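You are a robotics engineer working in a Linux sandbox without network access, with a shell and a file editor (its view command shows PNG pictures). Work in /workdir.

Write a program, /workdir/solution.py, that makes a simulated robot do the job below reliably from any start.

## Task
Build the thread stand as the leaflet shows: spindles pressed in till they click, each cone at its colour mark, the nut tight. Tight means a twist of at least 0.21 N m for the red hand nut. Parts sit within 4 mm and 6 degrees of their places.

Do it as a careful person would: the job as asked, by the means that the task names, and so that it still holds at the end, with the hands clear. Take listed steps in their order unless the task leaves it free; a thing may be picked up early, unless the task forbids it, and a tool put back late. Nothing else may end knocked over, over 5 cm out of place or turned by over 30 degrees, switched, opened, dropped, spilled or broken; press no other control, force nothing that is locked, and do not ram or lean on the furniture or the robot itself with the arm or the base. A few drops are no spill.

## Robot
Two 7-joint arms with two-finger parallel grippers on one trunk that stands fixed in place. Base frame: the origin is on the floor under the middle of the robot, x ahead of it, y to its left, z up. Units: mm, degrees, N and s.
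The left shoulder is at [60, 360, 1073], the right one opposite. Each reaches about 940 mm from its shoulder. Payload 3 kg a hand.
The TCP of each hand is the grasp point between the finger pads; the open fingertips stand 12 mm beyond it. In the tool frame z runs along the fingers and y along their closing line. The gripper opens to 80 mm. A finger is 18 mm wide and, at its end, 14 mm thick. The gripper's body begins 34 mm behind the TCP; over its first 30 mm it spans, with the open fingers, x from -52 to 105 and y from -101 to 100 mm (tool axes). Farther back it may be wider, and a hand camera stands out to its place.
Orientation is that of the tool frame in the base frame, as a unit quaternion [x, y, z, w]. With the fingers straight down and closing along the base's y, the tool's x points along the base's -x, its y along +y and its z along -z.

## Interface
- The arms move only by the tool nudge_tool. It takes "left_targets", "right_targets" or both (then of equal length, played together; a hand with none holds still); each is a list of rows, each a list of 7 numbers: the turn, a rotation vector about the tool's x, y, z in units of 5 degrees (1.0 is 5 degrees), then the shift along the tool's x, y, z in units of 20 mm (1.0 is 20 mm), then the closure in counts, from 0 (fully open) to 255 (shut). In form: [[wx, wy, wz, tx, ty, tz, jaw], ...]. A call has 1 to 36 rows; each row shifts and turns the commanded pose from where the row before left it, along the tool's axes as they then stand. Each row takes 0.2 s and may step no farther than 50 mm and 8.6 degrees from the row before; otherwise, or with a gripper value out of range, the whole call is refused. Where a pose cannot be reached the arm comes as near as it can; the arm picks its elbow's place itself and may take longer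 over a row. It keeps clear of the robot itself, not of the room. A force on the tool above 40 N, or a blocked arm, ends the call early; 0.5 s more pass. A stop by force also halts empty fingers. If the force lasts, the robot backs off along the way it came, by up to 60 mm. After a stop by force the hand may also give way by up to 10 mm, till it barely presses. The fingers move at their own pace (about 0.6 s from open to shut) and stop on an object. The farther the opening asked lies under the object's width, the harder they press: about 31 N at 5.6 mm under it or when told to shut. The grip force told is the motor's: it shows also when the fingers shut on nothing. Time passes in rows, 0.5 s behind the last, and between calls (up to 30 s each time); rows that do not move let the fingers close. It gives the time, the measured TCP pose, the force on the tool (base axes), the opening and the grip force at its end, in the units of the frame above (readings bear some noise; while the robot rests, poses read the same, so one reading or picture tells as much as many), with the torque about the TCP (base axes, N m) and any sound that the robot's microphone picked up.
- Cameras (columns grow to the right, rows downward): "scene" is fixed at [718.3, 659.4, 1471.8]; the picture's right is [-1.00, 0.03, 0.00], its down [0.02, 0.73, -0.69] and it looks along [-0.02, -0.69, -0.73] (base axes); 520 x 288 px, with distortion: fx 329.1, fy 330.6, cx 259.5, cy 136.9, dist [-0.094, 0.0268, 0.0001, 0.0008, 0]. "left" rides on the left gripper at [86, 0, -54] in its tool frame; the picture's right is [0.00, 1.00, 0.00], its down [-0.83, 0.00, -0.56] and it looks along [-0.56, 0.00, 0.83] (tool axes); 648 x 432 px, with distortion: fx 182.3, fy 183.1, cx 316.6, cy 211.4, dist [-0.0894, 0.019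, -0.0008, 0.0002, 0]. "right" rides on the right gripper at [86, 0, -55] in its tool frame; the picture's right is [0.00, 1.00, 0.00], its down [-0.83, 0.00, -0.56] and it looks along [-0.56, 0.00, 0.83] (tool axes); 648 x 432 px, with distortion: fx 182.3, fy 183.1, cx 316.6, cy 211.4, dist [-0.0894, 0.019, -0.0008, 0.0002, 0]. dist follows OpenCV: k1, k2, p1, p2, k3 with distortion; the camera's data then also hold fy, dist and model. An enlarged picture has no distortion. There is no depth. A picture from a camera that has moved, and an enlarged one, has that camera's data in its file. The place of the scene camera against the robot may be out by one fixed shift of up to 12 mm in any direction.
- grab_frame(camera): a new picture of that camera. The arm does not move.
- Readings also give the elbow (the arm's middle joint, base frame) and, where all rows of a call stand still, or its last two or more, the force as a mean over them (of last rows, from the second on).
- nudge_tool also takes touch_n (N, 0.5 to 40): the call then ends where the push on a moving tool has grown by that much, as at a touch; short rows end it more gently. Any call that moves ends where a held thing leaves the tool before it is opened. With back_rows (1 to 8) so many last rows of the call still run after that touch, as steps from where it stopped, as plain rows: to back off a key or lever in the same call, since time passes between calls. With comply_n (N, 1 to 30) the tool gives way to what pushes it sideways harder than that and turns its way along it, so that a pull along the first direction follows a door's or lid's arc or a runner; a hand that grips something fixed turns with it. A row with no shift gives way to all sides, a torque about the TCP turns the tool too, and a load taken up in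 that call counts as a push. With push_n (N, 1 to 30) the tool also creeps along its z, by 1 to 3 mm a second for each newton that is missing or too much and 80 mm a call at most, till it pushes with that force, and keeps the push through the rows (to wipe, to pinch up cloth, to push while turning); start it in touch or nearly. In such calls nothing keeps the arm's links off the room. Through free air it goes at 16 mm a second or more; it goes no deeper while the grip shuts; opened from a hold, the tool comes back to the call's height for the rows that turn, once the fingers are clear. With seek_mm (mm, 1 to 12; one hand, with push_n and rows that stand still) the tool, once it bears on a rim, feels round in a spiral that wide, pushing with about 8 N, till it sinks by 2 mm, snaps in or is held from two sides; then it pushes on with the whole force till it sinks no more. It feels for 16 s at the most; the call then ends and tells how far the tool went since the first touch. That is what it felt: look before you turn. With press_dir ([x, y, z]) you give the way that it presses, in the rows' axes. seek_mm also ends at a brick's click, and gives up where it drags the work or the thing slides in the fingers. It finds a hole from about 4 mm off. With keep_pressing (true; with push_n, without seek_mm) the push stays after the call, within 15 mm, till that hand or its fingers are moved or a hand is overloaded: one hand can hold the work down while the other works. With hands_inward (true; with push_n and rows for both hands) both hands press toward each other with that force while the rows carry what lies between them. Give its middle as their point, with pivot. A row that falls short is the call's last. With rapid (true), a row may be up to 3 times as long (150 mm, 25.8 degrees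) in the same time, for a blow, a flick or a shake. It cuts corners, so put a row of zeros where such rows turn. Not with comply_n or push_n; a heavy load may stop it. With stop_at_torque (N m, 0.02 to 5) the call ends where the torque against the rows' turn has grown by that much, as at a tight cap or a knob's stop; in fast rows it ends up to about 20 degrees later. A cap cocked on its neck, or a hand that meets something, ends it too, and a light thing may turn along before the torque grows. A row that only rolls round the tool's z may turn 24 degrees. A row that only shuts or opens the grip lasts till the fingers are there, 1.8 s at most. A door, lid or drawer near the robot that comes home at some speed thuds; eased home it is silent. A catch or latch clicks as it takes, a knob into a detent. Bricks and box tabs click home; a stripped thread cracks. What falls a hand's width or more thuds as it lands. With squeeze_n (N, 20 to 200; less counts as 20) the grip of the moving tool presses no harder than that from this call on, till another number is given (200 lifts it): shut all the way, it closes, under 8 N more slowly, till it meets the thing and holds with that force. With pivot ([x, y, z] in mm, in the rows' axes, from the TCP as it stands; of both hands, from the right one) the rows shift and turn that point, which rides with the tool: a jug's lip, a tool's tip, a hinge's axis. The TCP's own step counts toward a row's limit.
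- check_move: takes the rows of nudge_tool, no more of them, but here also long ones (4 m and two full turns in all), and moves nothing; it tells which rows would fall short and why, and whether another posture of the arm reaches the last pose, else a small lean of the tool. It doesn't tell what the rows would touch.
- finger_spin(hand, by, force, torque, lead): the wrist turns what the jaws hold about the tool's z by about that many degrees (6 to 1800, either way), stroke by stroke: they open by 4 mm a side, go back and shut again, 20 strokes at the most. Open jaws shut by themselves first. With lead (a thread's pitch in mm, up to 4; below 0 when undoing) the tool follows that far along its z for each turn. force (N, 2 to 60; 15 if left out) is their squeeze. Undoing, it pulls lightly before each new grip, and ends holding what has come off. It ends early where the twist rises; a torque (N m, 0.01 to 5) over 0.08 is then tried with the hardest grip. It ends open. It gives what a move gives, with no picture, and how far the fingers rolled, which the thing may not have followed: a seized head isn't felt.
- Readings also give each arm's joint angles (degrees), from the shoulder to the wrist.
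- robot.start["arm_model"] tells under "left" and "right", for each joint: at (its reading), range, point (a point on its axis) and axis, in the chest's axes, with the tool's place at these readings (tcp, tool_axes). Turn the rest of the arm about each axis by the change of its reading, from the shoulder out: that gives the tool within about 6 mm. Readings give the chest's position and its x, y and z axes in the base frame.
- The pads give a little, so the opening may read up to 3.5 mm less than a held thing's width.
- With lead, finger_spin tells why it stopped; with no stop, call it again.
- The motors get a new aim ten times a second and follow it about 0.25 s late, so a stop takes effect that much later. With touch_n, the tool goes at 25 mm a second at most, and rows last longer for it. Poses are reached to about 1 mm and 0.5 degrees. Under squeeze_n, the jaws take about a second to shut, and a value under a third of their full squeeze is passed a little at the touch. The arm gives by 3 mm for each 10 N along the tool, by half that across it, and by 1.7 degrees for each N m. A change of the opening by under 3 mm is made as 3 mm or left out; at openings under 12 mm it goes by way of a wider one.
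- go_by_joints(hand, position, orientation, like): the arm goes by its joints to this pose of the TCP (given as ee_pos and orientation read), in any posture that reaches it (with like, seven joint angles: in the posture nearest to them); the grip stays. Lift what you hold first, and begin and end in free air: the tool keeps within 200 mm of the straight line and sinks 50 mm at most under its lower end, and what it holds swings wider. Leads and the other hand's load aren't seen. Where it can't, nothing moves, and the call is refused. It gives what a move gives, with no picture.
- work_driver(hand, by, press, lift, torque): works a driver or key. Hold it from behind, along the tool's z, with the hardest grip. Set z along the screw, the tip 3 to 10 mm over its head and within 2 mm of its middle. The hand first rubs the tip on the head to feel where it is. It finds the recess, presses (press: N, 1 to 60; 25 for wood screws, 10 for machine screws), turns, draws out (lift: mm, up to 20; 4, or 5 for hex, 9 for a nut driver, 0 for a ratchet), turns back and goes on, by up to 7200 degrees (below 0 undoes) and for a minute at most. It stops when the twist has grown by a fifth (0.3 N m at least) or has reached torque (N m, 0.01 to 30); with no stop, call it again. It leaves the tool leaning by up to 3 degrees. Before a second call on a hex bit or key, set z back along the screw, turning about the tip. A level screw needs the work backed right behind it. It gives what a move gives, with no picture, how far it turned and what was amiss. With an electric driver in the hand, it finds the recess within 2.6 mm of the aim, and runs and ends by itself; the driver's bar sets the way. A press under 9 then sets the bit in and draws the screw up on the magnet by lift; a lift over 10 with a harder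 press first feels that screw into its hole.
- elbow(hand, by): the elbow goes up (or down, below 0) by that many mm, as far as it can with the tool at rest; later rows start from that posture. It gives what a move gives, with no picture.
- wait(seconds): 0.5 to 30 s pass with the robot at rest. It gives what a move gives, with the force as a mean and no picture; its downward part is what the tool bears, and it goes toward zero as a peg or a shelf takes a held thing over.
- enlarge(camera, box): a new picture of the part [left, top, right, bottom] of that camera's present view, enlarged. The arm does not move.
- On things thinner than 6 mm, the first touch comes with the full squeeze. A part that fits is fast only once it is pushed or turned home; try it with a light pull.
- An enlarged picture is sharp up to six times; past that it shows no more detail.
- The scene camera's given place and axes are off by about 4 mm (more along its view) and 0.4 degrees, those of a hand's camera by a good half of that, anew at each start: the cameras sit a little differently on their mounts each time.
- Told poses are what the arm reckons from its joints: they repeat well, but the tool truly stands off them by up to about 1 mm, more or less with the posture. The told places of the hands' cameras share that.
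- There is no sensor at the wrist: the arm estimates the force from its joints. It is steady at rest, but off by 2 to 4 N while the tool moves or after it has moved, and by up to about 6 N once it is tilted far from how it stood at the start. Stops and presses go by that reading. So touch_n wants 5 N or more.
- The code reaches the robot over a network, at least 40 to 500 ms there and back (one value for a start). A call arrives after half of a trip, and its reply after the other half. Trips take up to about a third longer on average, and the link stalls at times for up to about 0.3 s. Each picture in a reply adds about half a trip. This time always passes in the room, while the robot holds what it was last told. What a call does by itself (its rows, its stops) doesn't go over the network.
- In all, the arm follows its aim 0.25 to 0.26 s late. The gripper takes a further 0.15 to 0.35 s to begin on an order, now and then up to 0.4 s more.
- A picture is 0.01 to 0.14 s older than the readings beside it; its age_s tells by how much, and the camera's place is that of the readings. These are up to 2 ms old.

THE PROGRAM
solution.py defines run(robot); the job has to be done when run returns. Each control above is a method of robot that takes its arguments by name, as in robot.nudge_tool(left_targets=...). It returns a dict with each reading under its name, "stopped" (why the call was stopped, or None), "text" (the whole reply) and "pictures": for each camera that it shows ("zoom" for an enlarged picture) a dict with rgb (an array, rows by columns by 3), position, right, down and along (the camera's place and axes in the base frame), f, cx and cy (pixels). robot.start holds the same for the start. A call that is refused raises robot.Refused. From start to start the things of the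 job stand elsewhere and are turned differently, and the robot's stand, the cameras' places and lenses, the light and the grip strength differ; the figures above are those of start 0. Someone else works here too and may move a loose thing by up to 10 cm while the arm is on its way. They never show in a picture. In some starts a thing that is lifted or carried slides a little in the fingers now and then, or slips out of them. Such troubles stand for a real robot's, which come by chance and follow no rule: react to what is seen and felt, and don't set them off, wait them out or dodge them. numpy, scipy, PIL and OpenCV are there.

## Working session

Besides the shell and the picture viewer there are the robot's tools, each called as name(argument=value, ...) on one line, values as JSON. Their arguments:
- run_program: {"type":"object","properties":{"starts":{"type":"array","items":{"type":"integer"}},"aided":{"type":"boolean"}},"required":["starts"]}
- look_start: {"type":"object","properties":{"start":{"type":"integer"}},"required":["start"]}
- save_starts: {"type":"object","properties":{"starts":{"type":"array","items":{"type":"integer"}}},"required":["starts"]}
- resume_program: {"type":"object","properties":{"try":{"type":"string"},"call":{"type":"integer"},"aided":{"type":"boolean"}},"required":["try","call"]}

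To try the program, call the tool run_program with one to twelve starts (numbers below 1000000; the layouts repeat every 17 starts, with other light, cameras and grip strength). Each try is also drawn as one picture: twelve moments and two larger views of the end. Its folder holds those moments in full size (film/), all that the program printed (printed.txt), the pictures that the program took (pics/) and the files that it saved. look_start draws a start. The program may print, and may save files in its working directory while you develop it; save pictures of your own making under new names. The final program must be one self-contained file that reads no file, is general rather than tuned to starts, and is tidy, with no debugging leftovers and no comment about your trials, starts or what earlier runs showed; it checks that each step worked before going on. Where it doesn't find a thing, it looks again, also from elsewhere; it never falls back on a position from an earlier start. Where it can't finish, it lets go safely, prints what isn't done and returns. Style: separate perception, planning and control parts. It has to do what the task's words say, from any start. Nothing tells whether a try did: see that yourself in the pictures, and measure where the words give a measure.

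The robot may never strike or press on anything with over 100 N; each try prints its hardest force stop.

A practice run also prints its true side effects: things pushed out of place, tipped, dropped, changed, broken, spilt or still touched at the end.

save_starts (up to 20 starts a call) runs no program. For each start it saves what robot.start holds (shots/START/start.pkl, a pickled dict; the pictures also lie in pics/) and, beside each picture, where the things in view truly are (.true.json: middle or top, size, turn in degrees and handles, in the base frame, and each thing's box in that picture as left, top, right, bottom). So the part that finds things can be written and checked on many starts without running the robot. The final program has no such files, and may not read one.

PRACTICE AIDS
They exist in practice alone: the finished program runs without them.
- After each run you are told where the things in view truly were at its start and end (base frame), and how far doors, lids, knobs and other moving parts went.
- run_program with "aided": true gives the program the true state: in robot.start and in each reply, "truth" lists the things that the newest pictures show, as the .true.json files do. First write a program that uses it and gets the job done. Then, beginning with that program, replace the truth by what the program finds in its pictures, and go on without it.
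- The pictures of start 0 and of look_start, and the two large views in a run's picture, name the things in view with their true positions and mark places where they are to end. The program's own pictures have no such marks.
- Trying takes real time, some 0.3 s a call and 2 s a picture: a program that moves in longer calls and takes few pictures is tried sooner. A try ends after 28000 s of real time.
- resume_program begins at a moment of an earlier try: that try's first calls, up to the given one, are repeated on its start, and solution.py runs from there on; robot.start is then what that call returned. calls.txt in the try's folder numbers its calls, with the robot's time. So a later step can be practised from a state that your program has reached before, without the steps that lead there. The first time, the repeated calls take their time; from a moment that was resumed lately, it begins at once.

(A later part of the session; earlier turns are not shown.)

```bash
cd /workdir && cat src/e_job.py
```

```text
@dataclass
class Hold:
    """A part in the fingers, and the pose at which it was taken.

    Its foot is given in the tool frame; it is level at the hand's lean, and turned against its yaw.
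    """
    thing: Thing
    origin: np.ndarray
    foot: np.ndarray
    lean: float
    turn: float = 0.0

    @property
    def in_sight(self):
        return self.lean < 60 and self.thing.kind in HANDLING

    def pose(self, place, yaw):
        pose = np.r_[place, yaw, self.lean]
        return shifted(pose, -attitude(pose).apply(self.foot))

    def cargo(self):
        """Points over the part's two ends, also where it would be after a slide, in the tool frame."""
        kind = self.thing.kind
        points = turned(underside(kind), self.turn)
        points = np.vstack([points + height * UP for height in (-sag(kind), 0, HEIGHT[kind])])
        return self.foot + attitude((0, 0, 0, 0, self.lean)).inv().apply(points)


PARK = (700.0, 480.0, 1050.0, 20.0, 20.0)
LOOKOUTS = ((690.0, 230.0, 1010.0, 0.0, 25.0), (800.0, 330.0, 1020.0, 0.0, 35.0),
            (640.0, 50.0, 1020.0, -10.0, 15.0), (660.0, 400.0, 1020.0, 10.0, 10.0))
PROBES = (((0, 0), (0, 0)), ((0, 0), (1.3, 0), (-1.3, 0), (0, 1.3), (0, -1.3)),
          ((0, 0), (2.6, 0), (-2.6, 0), (1.3, 1.3), (-1.3, -1.3), (1.3, -1.3), (-1.3, 1.3)))
TRIES, REPEATS = 16, 3


class Builder:
    """Does the steps of the leaflet, checking each and trying again where one fails."""

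    def __init__(self, robot):
        self.robot, self.scene, self.underway = robot, Scene(), False
        self.arms = {side: Arm(robot, side) for side in ("left", "right")}
        self.linkages = {side: arm.linkage for side, arm in self.arms.items()}

    # -------------------------------------------------------------- getting about
    def travel(self, arm, pose, extra=()):
        cargo = arm.hold and arm.hold.cargo()
        route = plan_route(self.scene, arm.linkage, arm.pose, pose, arm.gap, cargo, extra)
        arm.move(*route, pace=25.0 if arm.hold else 40.0, turn_pace=6.0 if arm.hold else 7.5)

    def park(self, arm):
        if np.abs(arm.wanted - arm.own(PARK)).max() > 1:
            self.travel(arm, arm.own(PARK))

    def use(self, side):
        """The arm of this side with its elbow up, once the other is out of its way."""
        arm = self.arms[side]
        self.park(self.arms["right" if side == "left" else "left"])
        if abs(arm.joints[2]) > 70 and not arm.hold:
            arm.follow(np.r_[arm.pose[:2], 1100.0, arm.pose[3:]])
            arm.take_posture(shifted(arm.own(LOOKOUTS[0]), 90 * UP))
        return arm

    def nearer_arm(self, place):
        return self.use("left" if place[1] > 0 else "right")

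    # -------------------------------------------------------------- looking
    def survey(self, arm, area=WORK_AREA):
        view = arm.wide()
        self.scene.notice(find_parts(view, area, self.scene.fitted), view, area)
        return view

    def look_from(self, arm, pose, area=WORK_AREA):
        pose[2] = safe_height(self.scene, arm.linkage, pose[None], 80.0)
        self.travel(arm, pose)
        arm.grip(80.0)
        return self.survey(arm, area)

    def look_at(self, arm, place, height, reach=150.0):
        return self.look_from(arm, plan_look(arm.linkage, place, height), around(place, reach))

    def look_around(self):
        """Yields views of the table from one place after another."""
        for lookout, side in itertools.product(LOOKOUTS, self.arms):
            arm = self.use(side)
            yield self.look_from(arm, arm.own(lookout))

    def get_ready(self):
        """Turns the hands, calibrates their cameras and finds the base and the parts."""
        for arm in self.arms.values():
            arm.move(arm.own((640.0, 260.0, 1030.0, 90.0, 0.0)), arm.own(LOOKOUTS[0]), rest=2)
        for arm in self.arms.values():
            arm.camera.calibrate_on_fingers(80.0)
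            arm.camera.wood = table_tone(arm.wide())
        views = [self.survey(arm) for arm in self.arms.values()]
        self.scene.leaflet = next(filter(None, map(find_leaflet, views)), None)
        self.locate_base(views)
        self.locate_rack()
        for side in self.arms:
            self.calibrate(self.use(side))

    def locate_base(self, views):
        found = next(filter(None, map(find_base, itertools.chain(views, self.look_around()))), None)
        if not found:
            raise Lost("the base is nowhere to be seen")
        self.scene.move_base(*found)

    def locate_rack(self):
        scene = self.scene
        for _ in itertools.chain([None], self.look_around()):
            if scene.parts("spindle"):
                middle = np.median([spindle.place for spindle in scene.parts("spindle")], axis=0)
                view = self.look_at(self.nearer_arm(middle), middle, 1030.0)
                found = find_rack(view, scene.parts("spindle"))
                if found:
                    return scene.set_rack(*found)
        raise Lost("the rack of spindles is nowhere to be seen")

    def calibrate(self, arm):
        """Sights the mast's socket from two heights, which gives the camera's tilt and the base's place."""
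        socket, sightings = self.scene.goal("mast", 0.0).guide, []
        for height in (TABLE + 260.0, TABLE + 90.0):
            self.travel(arm, overhead(socket.place, height, arm.linkage.azimuth(socket.place), 35.0))
            sightings.append((arm.sight(socket), arm.pose[2]))
        (far, top), (near, bottom) = sightings
        if far and near:
            arm.camera.calibrate_on_parallax(arm.rotation, top - bottom, far.place - near.place)
            self.scene.base.place = self.scene.base.place + near.place - socket.place

    def sight_placed(self, arm, part):
        """Looks whether a part stands where it should, with the camera straight over it."""
        if part.kind == "holder":
            return arm.sight(Thing("seated holder", part.place))
        return arm.sight(part, sinks=(0, -7) if part.kind == "nut" else ())

    def examine(self, guess):
        """Looks closely at what may be a fallen part, and notes it if it is one."""
        scene, arm = self.scene, self.nearer_arm(guess.place)
        view = self.look_at(arm, guess.place, TABLE + 135.0 + 0.3 * HEIGHT[guess.part])
        guess = spot_fallen(view, guess.part, guess.colour, around(guess.place, 130), scene.things())
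        thing = guess and arm.sight_fallen(scene.bed(guess))
        if thing:
            scene.fallen.append(scene.bed(thing))
        return thing

    def search(self, kind, colour, first_views):
        """Looks over the table anew, and goes on while a part is missing, upright or on its side."""
        scene, mistaken = self.scene, []
        if kind == "mast" and scene.lacks(kind, colour):
            arm = self.nearer_arm(scene.racked_mast.place)
            self.look_at(arm, scene.racked_mast.place, 1010.0)
            scene.loose += filter(None, [arm.sight(scene.racked_mast, 10.0)])
        for number, view in enumerate(itertools.chain(first_views, self.look_around())):
            if scene.lacks(kind, colour) and kind in TAPERS:
                guess = spot_fallen(view, kind, colour, around(view.origin, 330), scene.things() + mistaken)
                if guess and not self.examine(guess):
                    mistaken.append(guess)
            if number and not scene.lacks(kind, colour):
                return

    # -------------------------------------------------------------- taking
    def pick(self, arm, transfer):
        thing, grip, yaw = transfer.thing, transfer.grip, transfer.pick[3]
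        scene, handling = self.scene, HANDLING[thing.kind]
        arm.grip(handling.opening)
        hover = transfer.pick.copy()
        hover[2] = thing.place[2] + HEIGHT[thing.kind] + FINGERTIP_DROP + 14
        hover[2] = safe_height(scene, arm.linkage, hover[None], arm.opening, without=thing)
        self.travel(arm, hover)
        self.survey(arm, around(thing.place, 170))
        seen = thing in scene.loose and (arm.sight(thing) or arm.sight(thing, sinks=(0, -12, -24)))
        if not seen:
            scene.loose = [other for other in scene.loose if other is not thing]
            raise Trouble(f"the {thing.name} is no longer where it was")
        if handling.faces:
            yaw += wrap(seen.yaw - yaw, 90)
        thing.place, thing.yaw = seen.place, seen.yaw
        pose = grip.pose(thing.place, yaw)
        if not has_room(scene, arm.linkage, pose, thing):
            raise Trouble(f"there is no longer room for the hand at the {thing.name}")
        self.take(arm, thing, pose)
        scene.loose.remove(thing)

    def descend(self, arm, pose, feel=0.0):
        """Goes down round a thing to a pose, or up to feel mm farther, till just off the table."""
        start = arm.wanted[2]
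        arm.settle(np.r_[pose[:2], start, pose[3:]])
        arm.lower(pose[2] - feel, touch=8.0, pace=5.0)
        if arm.pose[2] > pose[2] + (4.5 if feel else 2.5):
            arm.rise(start - arm.pose[2])
            raise Trouble("the hand met something on its way down")
        if feel:
            arm.rise(0.8)

    def close(self, arm, hold, least, most):
        """Shuts the fingers on a part whose width lies between least and most."""
        opening = arm.opening
        arm.grip(0.0)
        if not least < arm.gap < most:
            arm.grip(opening)
            arm.rise(30.0)
            raise Trouble(f"the fingers did not close on the {hold.thing.name}")
        arm.hold, arm.clicked = hold, False

    def take(self, arm, thing, pose):
        self.descend(arm, pose)
        hold = Hold(thing, pose, arm.in_tool(thing.place) * (1, 0, 1), arm.pose[4], thing.yaw - pose[3])
        self.close(arm, hold, HANDLING[thing.kind].width - 4.5, HANDLING[thing.kind].width + 4.5)

    def take_fallen(self, arm, transfer):
        thing, pose, part = transfer.thing, transfer.pick, transfer.goal.thing
        arm.grip(transfer.opening)
        hover = pose.copy()
        hover[2] = safe_height(self.scene, arm.linkage, pose[None], arm.opening, doubt=0.0)
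        self.travel(arm, hover)
        self.scene.fallen.remove(thing)
        radius, taper = TAPERS[thing.part]
        self.descend(arm, pose, 6.0 if radius < 10 else 0.0)
        if part.kind == thing.kind:
            middle = transfer.grip.place(pose)
            hold = Hold(part, pose, arm.in_tool(middle) * (1, 0, 1), arm.pose[4], part.yaw - transfer.release[3])
        else:
            foot = thing.point(-HEIGHT[thing.part] / 2, 0.0, radius)
            hold = Hold(part, pose, arm.in_tool(foot) * (1, 0, 1), arm.pose[4] + 90 + taper)
        self.close(arm, hold, 1.1 * radius, arm.opening - 12)

    # -------------------------------------------------------------- putting
    def check_hold(self, arm, to_foot):
        """Measures anew where the part sits in the fingers."""
        hold = arm.hold
        kind, upright = hold.thing.kind, attitude((0, 0, 0, 0, hold.lean))
        expected = Thing(kind, upright.apply(hold.foot), hold.turn)
        sinks = (0, 12, 24) if HEIGHT[kind] > 50 else (3,)
        foot = (arm.sight_held(expected, hold.lean, 8.0, sinks) or expected).place
        if (to_foot or apart(foot, expected.place) > 3) and f"{kind} foot" in OUTLINES:
            end = arm.sight_held(Thing(f"{kind} foot", foot), hold.lean, 6.0)
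            if end:
                hold.lean -= np.degrees((end.place[0] - foot[0]) / HEIGHT[kind])
                foot = end.place
        hold.foot = upright.inv().apply(foot)

    def aim(self, arm, transfer, closely):
        """Brings the part beside its goal, and measures both the goal and the hold from there."""
        goal, hold, yaw = transfer.goal, arm.hold, transfer.release[3]
        kind, place = goal.thing.kind, goal.thing.place
        aside = (-28, 28 * np.sign(heading(yaw)[1])) if kind == "bar" else (-SHAPES[kind][0][4] - 22, 0)
        aside = turned((*aside, 0), yaw) * bool(goal.guide and hold.in_sight)
        pose = hold.pose(np.r_[place[:2], goal.mouth + 12 + sag(kind)] + aside, yaw)
        pose[2] = safe_height(self.scene, arm.linkage, pose[None], arm.gap, hold.cargo(), 0.0)
        self.travel(arm, pose)
        if hold.in_sight:
            self.check_hold(arm, closely or kind == "mast")
            seen = arm.sight(goal.guide, 9.0) if goal.guide else goal.thing
            if not seen:
                raise Trouble(f"the place for the {kind} is not where it was")
            place[:2] = seen.place[:2]

    def put(self, arm, transfer):
        """Carries the held part to its goal and lowers it, feeling round where it does not go in."""
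        goal, hold, yaw = transfer.goal, arm.hold, transfer.release[3]
        part = goal.thing
        lowest = transfer.release[2] - transfer.grip.above
        enough = lowest + 25 if not goal.guide else goal.mouth - 2.5 if part.kind == "nut" else lowest + 3

        def pose(height, offset=(0.0, 0.0)):
            return hold.pose(np.r_[part.place[:2] + turned((*offset, 0), yaw)[:2], height], yaw)

        arm.rise(45.0 if hold.thing.place[2] > TABLE + 1 else 10.0, pace=6.0)
        for round_, offsets in enumerate(PROBES):
            self.aim(arm, transfer, round_ > 0)
            arm.move(pose(max(goal.mouth + 12, arm.locate(hold.foot)[2])), rest=0)
            for offset in offsets:
                arm.settle(pose(max(goal.mouth, lowest) + 5, offset), hold.foot)
                arm.lower(pose(lowest - 3 * (lowest < part.place[2] + 0.5))[2])
                if arm.locate(hold.foot)[2] < enough:
                    return
                arm.rise(goal.mouth + 5 - arm.locate(hold.foot)[2])
        raise Trouble(f"the {part.kind} does not go in")

    def let_go(self, arm, part, clear=TABLE):
        """Opens the fingers, rises over the height clear, and brings the camera over the part."""
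        arm.hold = None
        arm.grip(HANDLING[part.part].opening + 10 * (part.kind != part.part))
        height = max(clear, part.place[2] + HEIGHT[part.kind], arm.pose[2] - 20) + FINGERTIP_DROP + 14
        usual = 15 < arm.wanted[4] < 60
        stops = np.array([arm.wanted, overhead(part.place, height, *arm.wanted[3:]) if usual else arm.wanted])
        stops[:, 2] = height
        stops[:, 2] = safe_height(self.scene, arm.linkage, stops, arm.opening, extra=[part])
        arm.move(*stops, pace=14.0)
        if not usual:
            self.travel(arm, plan_look(arm.linkage, part.place, stops[0, 2] + 20), [part])

    def press_home(self, arm):
        """Pushes the held spindle down, a little harder each time. Returns whether it clicked."""
        start, pose = arm.pose, arm.wanted
        while not arm.clicked and arm.force[2] < 32 and pose[2] > start[2] - 40:
            pose = shifted(pose, np.r_[0.6 * (start - arm.pose)[:2], -3.0])
            arm.follow(pose, pace=1.5)
        arm.follow(np.r_[start[:2], arm.pose[2], arm.wanted[3:]], pace=4.0)
        return arm.clicked

    def tighten(self, arm):
        """Turns the held nut down stroke by stroke, till the pads slip on it with twist to spare.

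        The twist of slipping pads swings with the nut's twelve flats, so the strokes end at three angles.
        """
        hold, axis = arm.hold, self.scene.goal("nut", 0.0).thing.place
        yaws = arm.pose[3] + np.arange(-100, 101, 5.0)
        first, last = stroke_range(arm.linkage, np.array([hold.pose(axis + 8 * UP, yaw) for yaw in yaws]))
        height, turns, twists = arm.locate(hold.foot)[2] - axis[2], 0.0, []
        arm.hold = None
        while turns < 9.5:
            end = yaws[first] + 10 * (len(twists) % 3)
            stroke = np.linspace(arm.wanted[3], end, int(abs(arm.wanted[3] - end) / 8) + 2)
            place = axis + (height - 2.5 * (turns < 1.4)) * UP
            arm.play(np.array([hold.pose(place, yaw) for yaw in stroke]), rest=1)
            loaded, turns = arm.twist, turns + (stroke[0] - arm.pose[3]) / 360
            arm.grip(HANDLING["nut"].opening)
            twists.append(loaded - arm.twist)
            if len(twists) > 80 or turns > 4.5 and sorted(twists[-6:])[-2] > 1.3 * TIGHT:
                break
            height = 3.5 if turns < 1.4 else 1.0
            arm.move(hold.pose(axis + height * UP, yaws[last]), turn_pace=8.4, rest=0)
            arm.grip(0.0)
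        print(np.round(twists, 2).tolist())
        return max(twists[-9:]) >= TIGHT

    def straighten(self, arm, grip, nut):
        """Turns mast and bar back within the play of the socket, which tightening has taken up."""
        axis, bar = self.scene.goal("nut", 0.0).thing.place, self.scene.goal("bar", 0.0).thing
        for _ in range(3):
            bar.place[:2] = nut.place[:2]
            seen = arm.sight(bar, 4.0, behind=[nut], turn=9.0)
            skew = wrap(seen.yaw - bar.yaw, 180) if seen else 0.0
            if abs(skew) < 1.5 and apart(nut.place, axis) < 2.5:
                return
            nut.place[2] = axis[2]
            pose = grip.pose(nut.place, arm.linkage.azimuth(axis))
            self.take(arm, nut, pose)
            hold, arm.hold, nut.place = arm.hold, None, axis.copy()
            arm.follow(hold.pose(axis, pose[3] - np.clip(skew, -5, 5)), pace=1.0, turn_pace=1.0, rest=3)
            self.let_go(arm, nut)
            nut = self.sight_placed(arm, nut) or nut

    def finish(self, arm, transfer, final):
        """Makes the part fast where that is called for, lets it go and checks that it is in its place."""
        part, fast = transfer.goal.thing, True
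        if final and part.kind == "spindle":
            fast, part.place[2] = self.press_home(arm), TABLE + SPINDLE_HOME
        if final and part.kind == "nut":
            fast = self.tighten(arm)
        self.let_go(arm, part, transfer.goal.mouth)
        seen = self.sight_placed(arm, part)
        if not seen:
            raise Trouble(f"the {part.name} is not where it was put")
        if not fast or seen.place[2] > part.place[2] + 4:
            raise Trouble(f"the {part.name} is not fast yet")
        if final and part.kind == "nut":
            self.straighten(arm, transfer.grip, seen)
        (self.scene.fitted if final else self.scene.loose).append(part)

    # -------------------------------------------------------------- the steps
    def rescue(self, thing):
        """Stands a fallen part up, or lays it where that can be done. Returns whether a hand could."""
        scene = self.scene
        scene.fallen.remove(thing)
        thing = self.examine(thing)
        if not thing:
            raise Trouble("the fallen part is no longer where it was")
        transfer = plan_righting(scene, self.linkages, thing) or plan_fetch(scene, self.linkages, thing)
        if not transfer:
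            return False
        arm, part = self.use(transfer.grip.side), transfer.goal.thing
        part.colour = thing.colour
        self.take_fallen(arm, transfer)
        self.put(arm, transfer)
        if part.kind == thing.kind:
            self.let_go(arm, part)
            scene.fallen.append(part)
        else:
            self.finish(arm, transfer, False)
        return True

    def attempt(self, goal):
        """Moves one part, to its goal or on the way there."""
        scene, kind, colour = self.scene, goal.thing.kind, goal.thing.colour
        if any(self.rescue(thing) for thing in scene.parts(f"fallen {kind}", colour)):
            return
        things = scene.parts(kind, colour)
        there = [thing for thing in things if apart(thing.place, goal.thing.place) < 10]
        transfer = plan_next(scene, self.linkages, there or things, goal)
        if not transfer:
            raise Trouble(f"no {goal.thing.name} is to be had")
        arm = self.use(transfer.grip.side)
        transfer.goal.thing.colour = colour
        self.pick(arm, transfer)
        self.underway = transfer.goal is goal
        if not (there and self.underway):
            self.put(arm, transfer)
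        self.finish(arm, transfer, self.underway)

    def put_back(self, arm):
        hold = arm.hold
        pose = hold.origin.copy()
        pose[2] = safe_height(self.scene, arm.linkage, pose[None], arm.gap, hold.cargo(), 0.0)
        self.travel(arm, pose)
        arm.lower(hold.origin[2] - 2)
        self.let_go(arm, hold.thing)
        if hold.in_sight:
            self.scene.loose.append(hold.thing)

    def free_hand(self, arm):
        """Takes back what the hand still holds, and opens it."""
        if arm.hold and arm.gap > 4:
            self.put_back(arm)
        arm.hold = None
        arm.grip(min(max(arm.opening, arm.gap + 14), 80.0))

    def recover(self, goal):
        """Frees the hands after a mishap, and finds out where the part and the base are now."""
        scene, part, views = self.scene, goal.thing, []
        for arm in [arm for arm in self.arms.values() if arm.hold or arm.opening == 0]:
            self.free_hand(arm)
            views.append(self.look_at(arm, arm.pose[:3], max(arm.pose[2], 980.0), 300.0))
        if self.underway:
            arm = self.nearer_arm(part.place)
            views.append(self.look_at(arm, scene.base.place, 1030.0))
            self.locate_base(views[-1:])
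            self.travel(arm, plan_look(arm.linkage, part.place, max(goal.mouth, TABLE + 150) + 30))
            if self.sight_placed(arm, part):
                (scene.loose if part.kind in ("spindle", "nut") else scene.fitted).append(part)
            self.underway = False
        self.search(part.kind, part.colour, views)

    def fit(self, kind, station=0.0, colour=""):
        """Fits one part. It gives up once the same trouble keeps coming back."""
        scene, count, troubles, troubled = self.scene, len(self.scene.fitted), [], False
        for _ in range(TRIES):
            try:
                if troubled:
                    self.recover(scene.goal(kind, station, colour))
                troubled = False
                if len(scene.fitted) == count:
                    self.attempt(scene.goal(kind, station, colour))
            except (Trouble, self.robot.Refused) as trouble:
                troubled, troubles = True, [*troubles, str(trouble)]
                if troubles.count(str(trouble)) > REPEATS:
                    raise Lost(trouble) from None
                print(f"Trying again: {trouble}.")
            if len(scene.fitted) > count and not troubled:
                self.underway = False
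                return
        raise Lost(f"the {scene.goal(kind, station, colour).thing.name} could not be fitted")

    def steps(self):
        """The kind, station and colour of each part, in the leaflet's order."""
        cones = sorted(self.scene.marks.items(), key=lambda mark: mark[1])
        return [*((kind, station) for kind in ("spindle", "plate", "holder") for station in STATIONS),
                *(("cone", station, colour) for colour, station in cones),
                ("mast",), ("bar",), ("nut",)]

    def withdraw(self):
        """Sets down whatever is still held, and takes the hands clear of the work."""
        for arm in sorted(self.arms.values(), key=lambda arm: arm.opening):
            try:
                if arm.hold or arm.opening == 0:
                    self.free_hand(arm)
                self.park(arm)
            except (Trouble, self.robot.Refused) as trouble:
                print(f"The {arm.side} hand could not be taken clear: {trouble}.")


def run(robot):
    builder = Builder(robot)
    try:
        builder.get_ready()
        for step in builder.steps():
            builder.fit(*step)
    except Exception as reason:
        print(f"Giving up: {reason}.")
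    builder.withdraw()
    missing = builder.scene.still_to_fit()
    print(f"Not fitted: {', '.join(missing)}." if missing else "The thread stand is built.")
```

```bash
cd /workdir; ls runs | tr '\n' ' '; echo; grep -l "slipped out" runs/*/log.txt | while read f; do if ! grep -q "NOTE sabotage\|NOTE slide" $f; then echo $f $(grep -h "slipped out" $f | sed 's/.*the \(.*\) slipped.*/\1/' | tr '\n' ',') $(grep -c "^====" $f) $(grep -h "LOST\|Lost:" $f | head -1 | cut -c1-80); fi; done
```

```text
002_start1 003_start0 004_start0 005_start0 006_start0 006_start1 006_start10 006_start11 006_start2 006_start3 006_start4 006_start5 006_start6 006_start7 006_start8 006_start9 007_start3 008_start0 008_start10 008_start12 008_start14 008_start16 008_start4 008_start7 009_start0 010_start0 011_start4 012_start0 013_start0 014_start0 015_start0 016_start0 017_start0 018_start1 018_start2 018_start3 018_start5 019_start1 019_start2 019_start3 019_start5 019_start6 019_start7 019_start8 019_start9 020_start8 021_start0 021_start10 021_start11 021_start12 021_start13 021_start4 021_start8 021_start9 022_start1 022_start2 022_start3 022_start5 022_start6 022_start7 023_start10 023_start11 023_start14 023_start2 023_start5 023_start7 024_start12 024_start15 024_start16 024_start3 024_start7 024_start9 025_start17 025_start22 025_start24 025_start26 025_start27 025_start29 025_start31 025_start33 026_start18 026_start19 026_start20 026_start21 026_start23 026_start25 027_start0 027_start1 027_start11 027_start13 027_start14 027_start2 027_start4 027_start5 027_start6 027_start8 
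runs/025_start26/log.txt blue cone, 19
runs/025_start31/log.txt holder, 19
```

```bash
cd /workdir && cat dev/vw.py tmp/v1.py dev/t_route.py dev/t_plan.py; cat tmp/t_fall.py; cat dev/dg.py
```

```text
import glob,pickle,time,sys,os
exec(''.join(open(f'/workdir/src/{n}.py').read() for n in ('a_head','b_see')))
np.set_printoptions(precision=2,suppress=True,linewidth=220)
def load(run):
    f=open((glob.glob(f'/workdir/runs/{run}/views.pkl') or glob.glob(f'/workdir/runs/{run}_*/views.pkl'))[0],'rb'); E=[]
    try:
        while True:
            e=pickle.load(f); E+=e if type(e) is list else [e]
    except EOFError: return E
def mk(e):
    p=dict(e['pic']); p['rgb']=cv2.imdecode(p['rgb'],1); v=View(p,e['origin'],e['axes'],e['wood']); v.rgb=p['rgb']; v.e=e
    if 'thing' in e: v.thing=Thing(**{k:x for k,x in e['thing'].items() if k in Thing.__dataclass_fields__})
    return v
def draw(v,outline=None,place=None,yaw=0,label=''):
    im=v.rgb[:,:,::-1].copy()
    if outline is not None:
        for u,w in v.project(turned(outline[:,:3],yaw)+place): cv2.circle(im,(int(u*8),int(w*8)),8,(0,0,255),-1,cv2.LINE_AA,3)
    cv2.putText(im,label,(3,16),0,0.6,(0,255,255),1); return im
def sheet(ims,cols,W=432):
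    ims=[cv2.resize(i,(W,W*2//3),interpolation=cv2.INTER_AREA) for i in ims]
    while len(ims)%cols: ims.append(0*ims[0])
    cv2.imwrite('/workdir/tmp/m.png',np.vstack([np.hstack(ims[i:i+cols]) for i in range(0,len(ims),cols)]))
if __name__=='__main__' and len(sys.argv)>3:
    E=load(sys.argv[1]); ims=[]
    for i in sys.argv[3:]:
        v=mk(E[int(i)])
        if os.environ.get('O') and hasattr(v,'thing'):
            t=v.thing; p,y,q=fit_outline(v,OUTLINES[t.kind],t.place,t.yaw,6,3 if t.kind in('bar','mast') else 0); ims.append(draw(v,OUTLINES[t.kind],p,y,'%s q%.2f'%(i,q)))
        else: ims.append(draw(v,label=i))
    sheet(ims,int(sys.argv[2]),int(os.environ.get('W',432)))
import sys; a=sys.argv[1:]; sys.argv=['x']
exec(open('/workdir/dev/vw.py').read())
ims=[]
for x in a:
    r,i=x.split(':'); v=mk(load(r)[int(i)])
    if v.dist is not None: v.rgb=v.rgb[40:340,100:550]
    ims.append(draw(v,label=x))
sheet(ims,3 if len(a)>4 else 2,int(os.environ.get('W',480)))
exec(open('/workdir/dev/t_plan.py').read().split("if __name__")[0])
exec('@dataclass\nclass Hold:'+open('/workdir/src/e_job.py').read().split('class Hold:')[1].split('PARK =')[0])
for n in map(int,sys.argv[1:]):
    sc,L=layout(n); out=[]
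    steps=[(k,s,'') for k in('spindle','plate','holder') for s in STATIONS]+[('cone',s,c) for s,c in zip(STATIONS[::-1],COLOURS[::-1])]+[('mast',0,''),('bar',0,'')]
    for k,s,c in steps:
        g=sc.goal(k,s); txt=k[0]+':'
        for _ in range(3):
            tr=plan_next(sc,L,sc.parts(k,c),g)
            if not tr: txt+='FAIL(%d)'%len(sc.parts(k,c)); break
            sc.loose.remove(tr.thing); tr.goal.thing.colour=c; lk=L[tr.grip.side]
            h=Hold(tr.thing,tr.pick,attitude(tr.pick).inv().apply(tr.thing.place-tr.pick[:3]),tr.pick[4],tr.thing.yaw-tr.pick[3]); yaw=tr.release[3]
            aside = (-28, 28 * np.sign(heading(yaw)[1])) if k == "bar" else (-SHAPES[k][0][4] - 22, 0)
            pose=h.pose(np.r_[tr.goal.thing.place[:2],tr.goal.mouth+12+sag(k)]+turned((*aside,0),yaw),yaw); w=HANDLING[k].width
            pose[2]=safe_height(sc,lk,pose[None],w,h.cargo(),0.0)
            st=shifted(tr.pick,10*UP); r=plan_route(sc,lk,st,pose,w,h.cargo(),())
            strain=lk.solve(waypoints(st,r,20,5))[0].max()
            if k in('mast','cone','bar') or strain>5: txt+='%s%d,z%d,s%.0f%s'%(tr.grip.side[0].upper(),tr.grip.lean,r[0][2],strain,'*'*(len(r)>3))
            if tr.goal is g:
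                if k=='spindle': g.thing.place[2]=756
                sc.fitted.append(g.thing); break
            txt+='>>'; sc.loose.append(tr.goal.thing)
        if len(txt)>2: out.append(txt)
    print(n,' '.join(out),flush=True)
import pickle,time,json,glob,sys
exec(''.join(open(f'src/{n}.py').read() for n in ('a_head','b_see','c_plan')))
np.set_printoptions(precision=1,suppress=True,linewidth=220)
def layout(n):
    s=pickle.load(open(f'shots/{n}/start.pkl','rb')); T={}
    for f in glob.glob(f'shots/{n}/pics/*.true.json'):
        for t in json.load(open(f))['things']: T[t['name'],tuple(t['centre'])]=t
    sc=Scene()
    for t in T.values():
        k=[k for k in ('base','plate','holder','bar','mast','cone') if k in t['name']]
        if not k: continue
        k=k[0]; th=Thing(k,np.array([*t['centre'][:2],745. if k=='mast' else 740.]),t['yaw']+90,t['name'].split()[0] if k=='cone' else '')
        if k=='base': sc.base=th
        else: sc.loose.append(th)
        if k=='mast':
            sc.rack=Thing('rack',th.point(0,-90,-5),th.yaw)
            sc.loose+=[Thing('spindle',th.point(0,-45*i)) for i in (1,2,3,4)]
    L={side:Linkage(s,side,np.r_[s[side+'_ee_pos'],y,0]) for side,y in (('left',180),('right',-180))}
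    return sc,L
if __name__=='__main__':
  for n in map(int,sys.argv[1:]):
    sc,L=layout(n); t0=time.time(); out=[]
    steps=[(k,s,'') for k in('spindle','plate','holder') for s in STATIONS]+[('cone',s,c) for s,c in zip(STATIONS[::-1],COLOURS[::-1])]+[('mast',0,''),('bar',0,'')]
    for k,s,c in steps:
        g=sc.goal(k,s); txt=k[0]+':'
        for _ in range(3):
            tr=plan_next(sc,L,sc.parts(k,c),g)
            if not tr: txt+='FAIL(%d)'%len(sc.parts(k,c)); break
            sc.loose.remove(tr.thing); tr.goal.thing.colour=c
            d=tr.release[2]-tr.grip.above-tr.goal.thing.place[2]
            txt+='%s%d/%d,%d'%(tr.grip.side[0].upper(),tr.grip.lean,tr.pick[3],tr.release[3])+('^%d'%d if d>0.5 else '')+('b%d'%tr.grip.behind if k=='bar' else '')
            if tr.goal is g:
                if k=='spindle': g.thing.place[2]=756
                sc.fitted.append(g.thing); break
            txt+='>>'; sc.loose.append(tr.goal.thing)
        out.append(txt)
    print(n,' '.join(out),'%.0fs'%(time.time()-t0))
import sys; sys.path.insert(0,'/workdir/dev')
from t_plan import *
rng=np.random.default_rng(0)
sc,L=layout(int(sys.argv[1]))
for kind in ('spindle','holder','cone','mast'):
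    out=[]; t0=time.time()
    for i in range(8):
        while True:
            th=Thing('fallen '+kind,np.array([rng.uniform(580,900),rng.uniform(-350,350),740.]),rng.uniform(-180,180))
            o=th.place+turned(underside(th.kind),th.yaw)
            if min(side_distance(o,p).min() for p in sc.obstacles())>0: break
        sc.fallen=[th]
        r=plan_righting(sc,L,th); f=None if r else plan_fetch(sc,L,th)
        out.append('%d,%d/%d:%s'%(*th.place[:2],th.yaw,'R' if r else 'F' if f else '-'))
        sc.fallen=[]
    print(kind,' '.join(out),'%.0fs'%(time.time()-t0),flush=True)
import sys,re,glob,numpy as np
def short(l,w=150):
    l=re.sub(r'\s+',' ',l.strip()).replace('[ ','[').replace(' ]',']'); l=re.sub(r'\.0([],])',r'\1',l); l=re.sub(r"\((right|left) hand\)|; the commanded.*|; cmd .*",'',l); return l[:w]
vec=lambda s: np.array(s.split(),float)
for d in sorted(sum((glob.glob('/workdir/runs/'+a+'*') for a in sys.argv[1:]),[]),key=lambda d:(d.split('/')[-1][:3],int(d.split('start')[-1]))):
    L=open(d+'/log.txt').read().split('\n'); print('##',d.split('/')[-1],L[-2]); step=''; 
    for l in L:
        out=None
        if l.startswith('===='): step=re.sub(r"[()' ]|\.0",'',l[5:])[:12]
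        elif (l.startswith('!!') and not l.startswith('!! [')) or l.startswith('NOTE') or (l.startswith('RECOVER') and len(l)>12): out=short(l,200)
        elif l.startswith('  see'):
            q=float(re.search(r' q (\S+)',l)[1]); m=re.search(r' d \[(.*?)\]',l)
            if not m or np.abs(vec(m[1])).max()>4: out=short(l,120)
        elif l.startswith('  held'):
            a,b=[vec(x) for x in re.findall(r'\[(.*?)\]',l)]; t=int(l.split()[-1])
            if np.abs(a-b).max()>2.5 or t>2: out='held off %s tilt %d'%((a-b).round(1),t)
        elif re.search(r'left the tool|out of reach|heard: (?!snap)|blocked|above 40|slid',l): out=short(re.sub(r' F \[.*?\] T \S+','',l),190)
        if out: print(' ',step,out)
```

```bash
cd /workdir && W=640 python3 tmp/v1.py 026_start21:29 026_start21:30 026_start21:31 026_start21:32 && grep -n "survey 29" -B6 -A14 runs/026_start21/log.txt | cut -c1-220; grep -h DROP runs/027*/log.txt | cut -c1-250
```

```text
129-    115 r grip 0.0 0.0 [ 810.1   48.9 1012.    28.9   50.3] F [-2.2 -3.3  1.4] T 0.32 
130-    115 r [810.8  49.  889.8  29.   50.1] e [ -0.7  -0.1 122.2  -0.1   0.1] F [-2.2 -3.3  1.4] T 0.32 g 0.0 q48,21  
131-!! Trying again: the spindle slipped out of the fingers.
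132-    116 r grip 14.0 13.9 [ 810.1   48.9 1012.    28.9   50.3] F [-2.2 -3.2  1.3] T 0.33 
133-    117 r [ 776.    30.3 1012.    28.6   35. ] e [ 0.2 -0.5 -0.2  0.2  0.2] F [ 1.  -3.3  1.3] T 0.33 g 13.9 q43,32  
134-    118 r grip 80.0 79.4 [ 776.    30.2 1011.8   28.9   34.9] F [ 0.3 -2.9  0.8] T 0.34 
135:  survey 29 s2 p4 h4 c4 m1 b1 n1
136-    120 r [ 700. -480. 1050.  -20.   20.] e [-0.7  0.1  0.1  0.2 -0.4] F [-1.3 -1.1 -0.7] T 0.17 g 79.4 q11,27  
137-    121 l [ 781.1   28.8 1030.   -24.7   35. ] e [ 1.1 -0.6  0.3  0.1 -0. ] F [1.7 2.1 1.9] T -0.16 g 79.9 q34,21  
138-    122 l grip 80.0 79.9 [ 782.2   28.3 1030.5  -24.4   35. ] F [1.6 1.9 2. ] T -0.15 
139-  survey 30 s2 p4 h4 c4 m1 b1 n1
140-    124 l [797.9  76.  920.  -21.1  35. ] e [ 0.6 -0.   0.1  0.1  0. ] F [0.5 1.5 2.6] T -0.3 g 79.9 q42,13  
141-  see 31 spindle [834.2  62.  763. ] d None  q 0.36 []
142-    126 l [744.3  65.7 905.  -23.3  35. ] e [-0.3  0.2  0.6  0.   0.1] F [1.3 1.1 1.5] T -0.19 g 79.9 q37,9  
143-    127 l grip 80.0 79.9 [744.1  65.9 905.6 -23.2  35.1] F [1.3 0.9 1.8] T -0.18 
144-  survey 32 s2 p4 h4 c4 m1 b1 n1
145-NOTE fallen 33 fallen spindle [780.   44.3 752. ] 78 q 0.38 False []
146-    130 l [525.3  61.8 905.  -32.7  35. ] e [ 0.5 -0.1  0.7  0.1 -0.1] F [1.6 0.4 2. ] T -0.15 g 79.9 q15,-26  
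147-    131 l grip 80.0 79.9 [525.8  61.7 905.7 -32.6  34.9] F [1.5 0.2 2. ] T -0.15 
148-  survey 34 s2 p4 h4 c4 m1 b1 n1
149-NOTE fallen 35 fallen spindle [562.  -19.2 753. ] -90 q 0.45 False []
DROP [ 804.8 -220.7  963.4    9.5   39.9] {}
DROP [787.3  52.2 912.1  30.3  35.1] {}
DROP [ 836.4 -238.1 1074.9   16.6   50. ] {}
DROP [ 771.3  -55.8 1041.5   23.8   25.5] {}
DROP [ 769.8 -106.6  889.7  -20.9   50.1] {}
DROP [ 863.5 -329.3 1087.3    5.3   50. ] {}
DROP [ 785.8  -45.2 1077.2   20.7   25.1] {}
DROP [ 785.9 -101.   936.   -14.1   50.4] {}
DROP [ 755.8  128.7 1087.9   37.2   39.9] {}
DROP [ 854.3 -356.3  994.3    5.1   25. ] {}
DROP [ 832.7 -266.4 1076.1   15.8   50.3] {}
DROP [780.3 -92.  982.9 -17.8  50.1] {(782.0, -89.0, 806.0): (-117.0, 0)}
DROP [805.3 110.6 965.6  32.6  49.8] {}
DROP [ 817.8 -313.8  902.1    4.4   29.8] {}
DROP [765.  -56.8 891.5  22.7  24.7] {}
DROP [ 811.9 -338.9  892.5    3.2   25. ] {}
DROP [ 846.6 -415.6  966.7   -5.1   34.8] {}
DROP [755.3  49.8 938.5  31.8  25.4] {}
DROP [767.7 -49.8 889.2  21.6  24.8] {}
DROP [ 775.3 -119.3  890.9   16.9   30.6] {(775.0, -120.0, 806.0): (-91.0, 0)}
DROP [828.  -96.4 975.5   6.2  40.1] {}
DROP [ 825.   -97.5 1046.1   24.    49.7] {}
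DROP [ 835.4 -295.   981.2   20.    50.3] {}
DROP [ 816.1 -234.2 1076.8   18.9   50.1] {(823.0, -248.0, 795.0): (-75.0, 6)}
DROP [ 761.5  134.  1030.2   36.1   50. ] {}
DROP [ 777.4   -8.4 1073.    26.1   24.6] {}
DROP [ 838.8 -285.5 1072.2   13.2   50.2] {}
DROP [ 827.4 -243.9 1075.5    8.6   50.5] {(854.0, -295.0, 805.0): (-95.0, 18)}
DROP [ 848.6 -341.2 1070.2   -0.2   49.8] {}
DROP [ 857.4 -369.4 1081.8  -55.3   34.8] {}
DROP [ 845.3 -277.8 1055.5    7.9   39.7] {}
DROP [ 778.1 -112.1  889.8   17.4   25.2] {}
DROP [ 786.9   -5.9 1045.6   26.8   39.9] {}
DROP [ 795.7  -46.  1081.5   10.2   30.2] {}
DROP [ 804.7  -48.9 1074.7   20.3   34.7] {}
DROP [ 825.  -198.3 1076.6    5.1   49.8] {(831.0, -269.0, 795.0): (-90.0, 6)}
```

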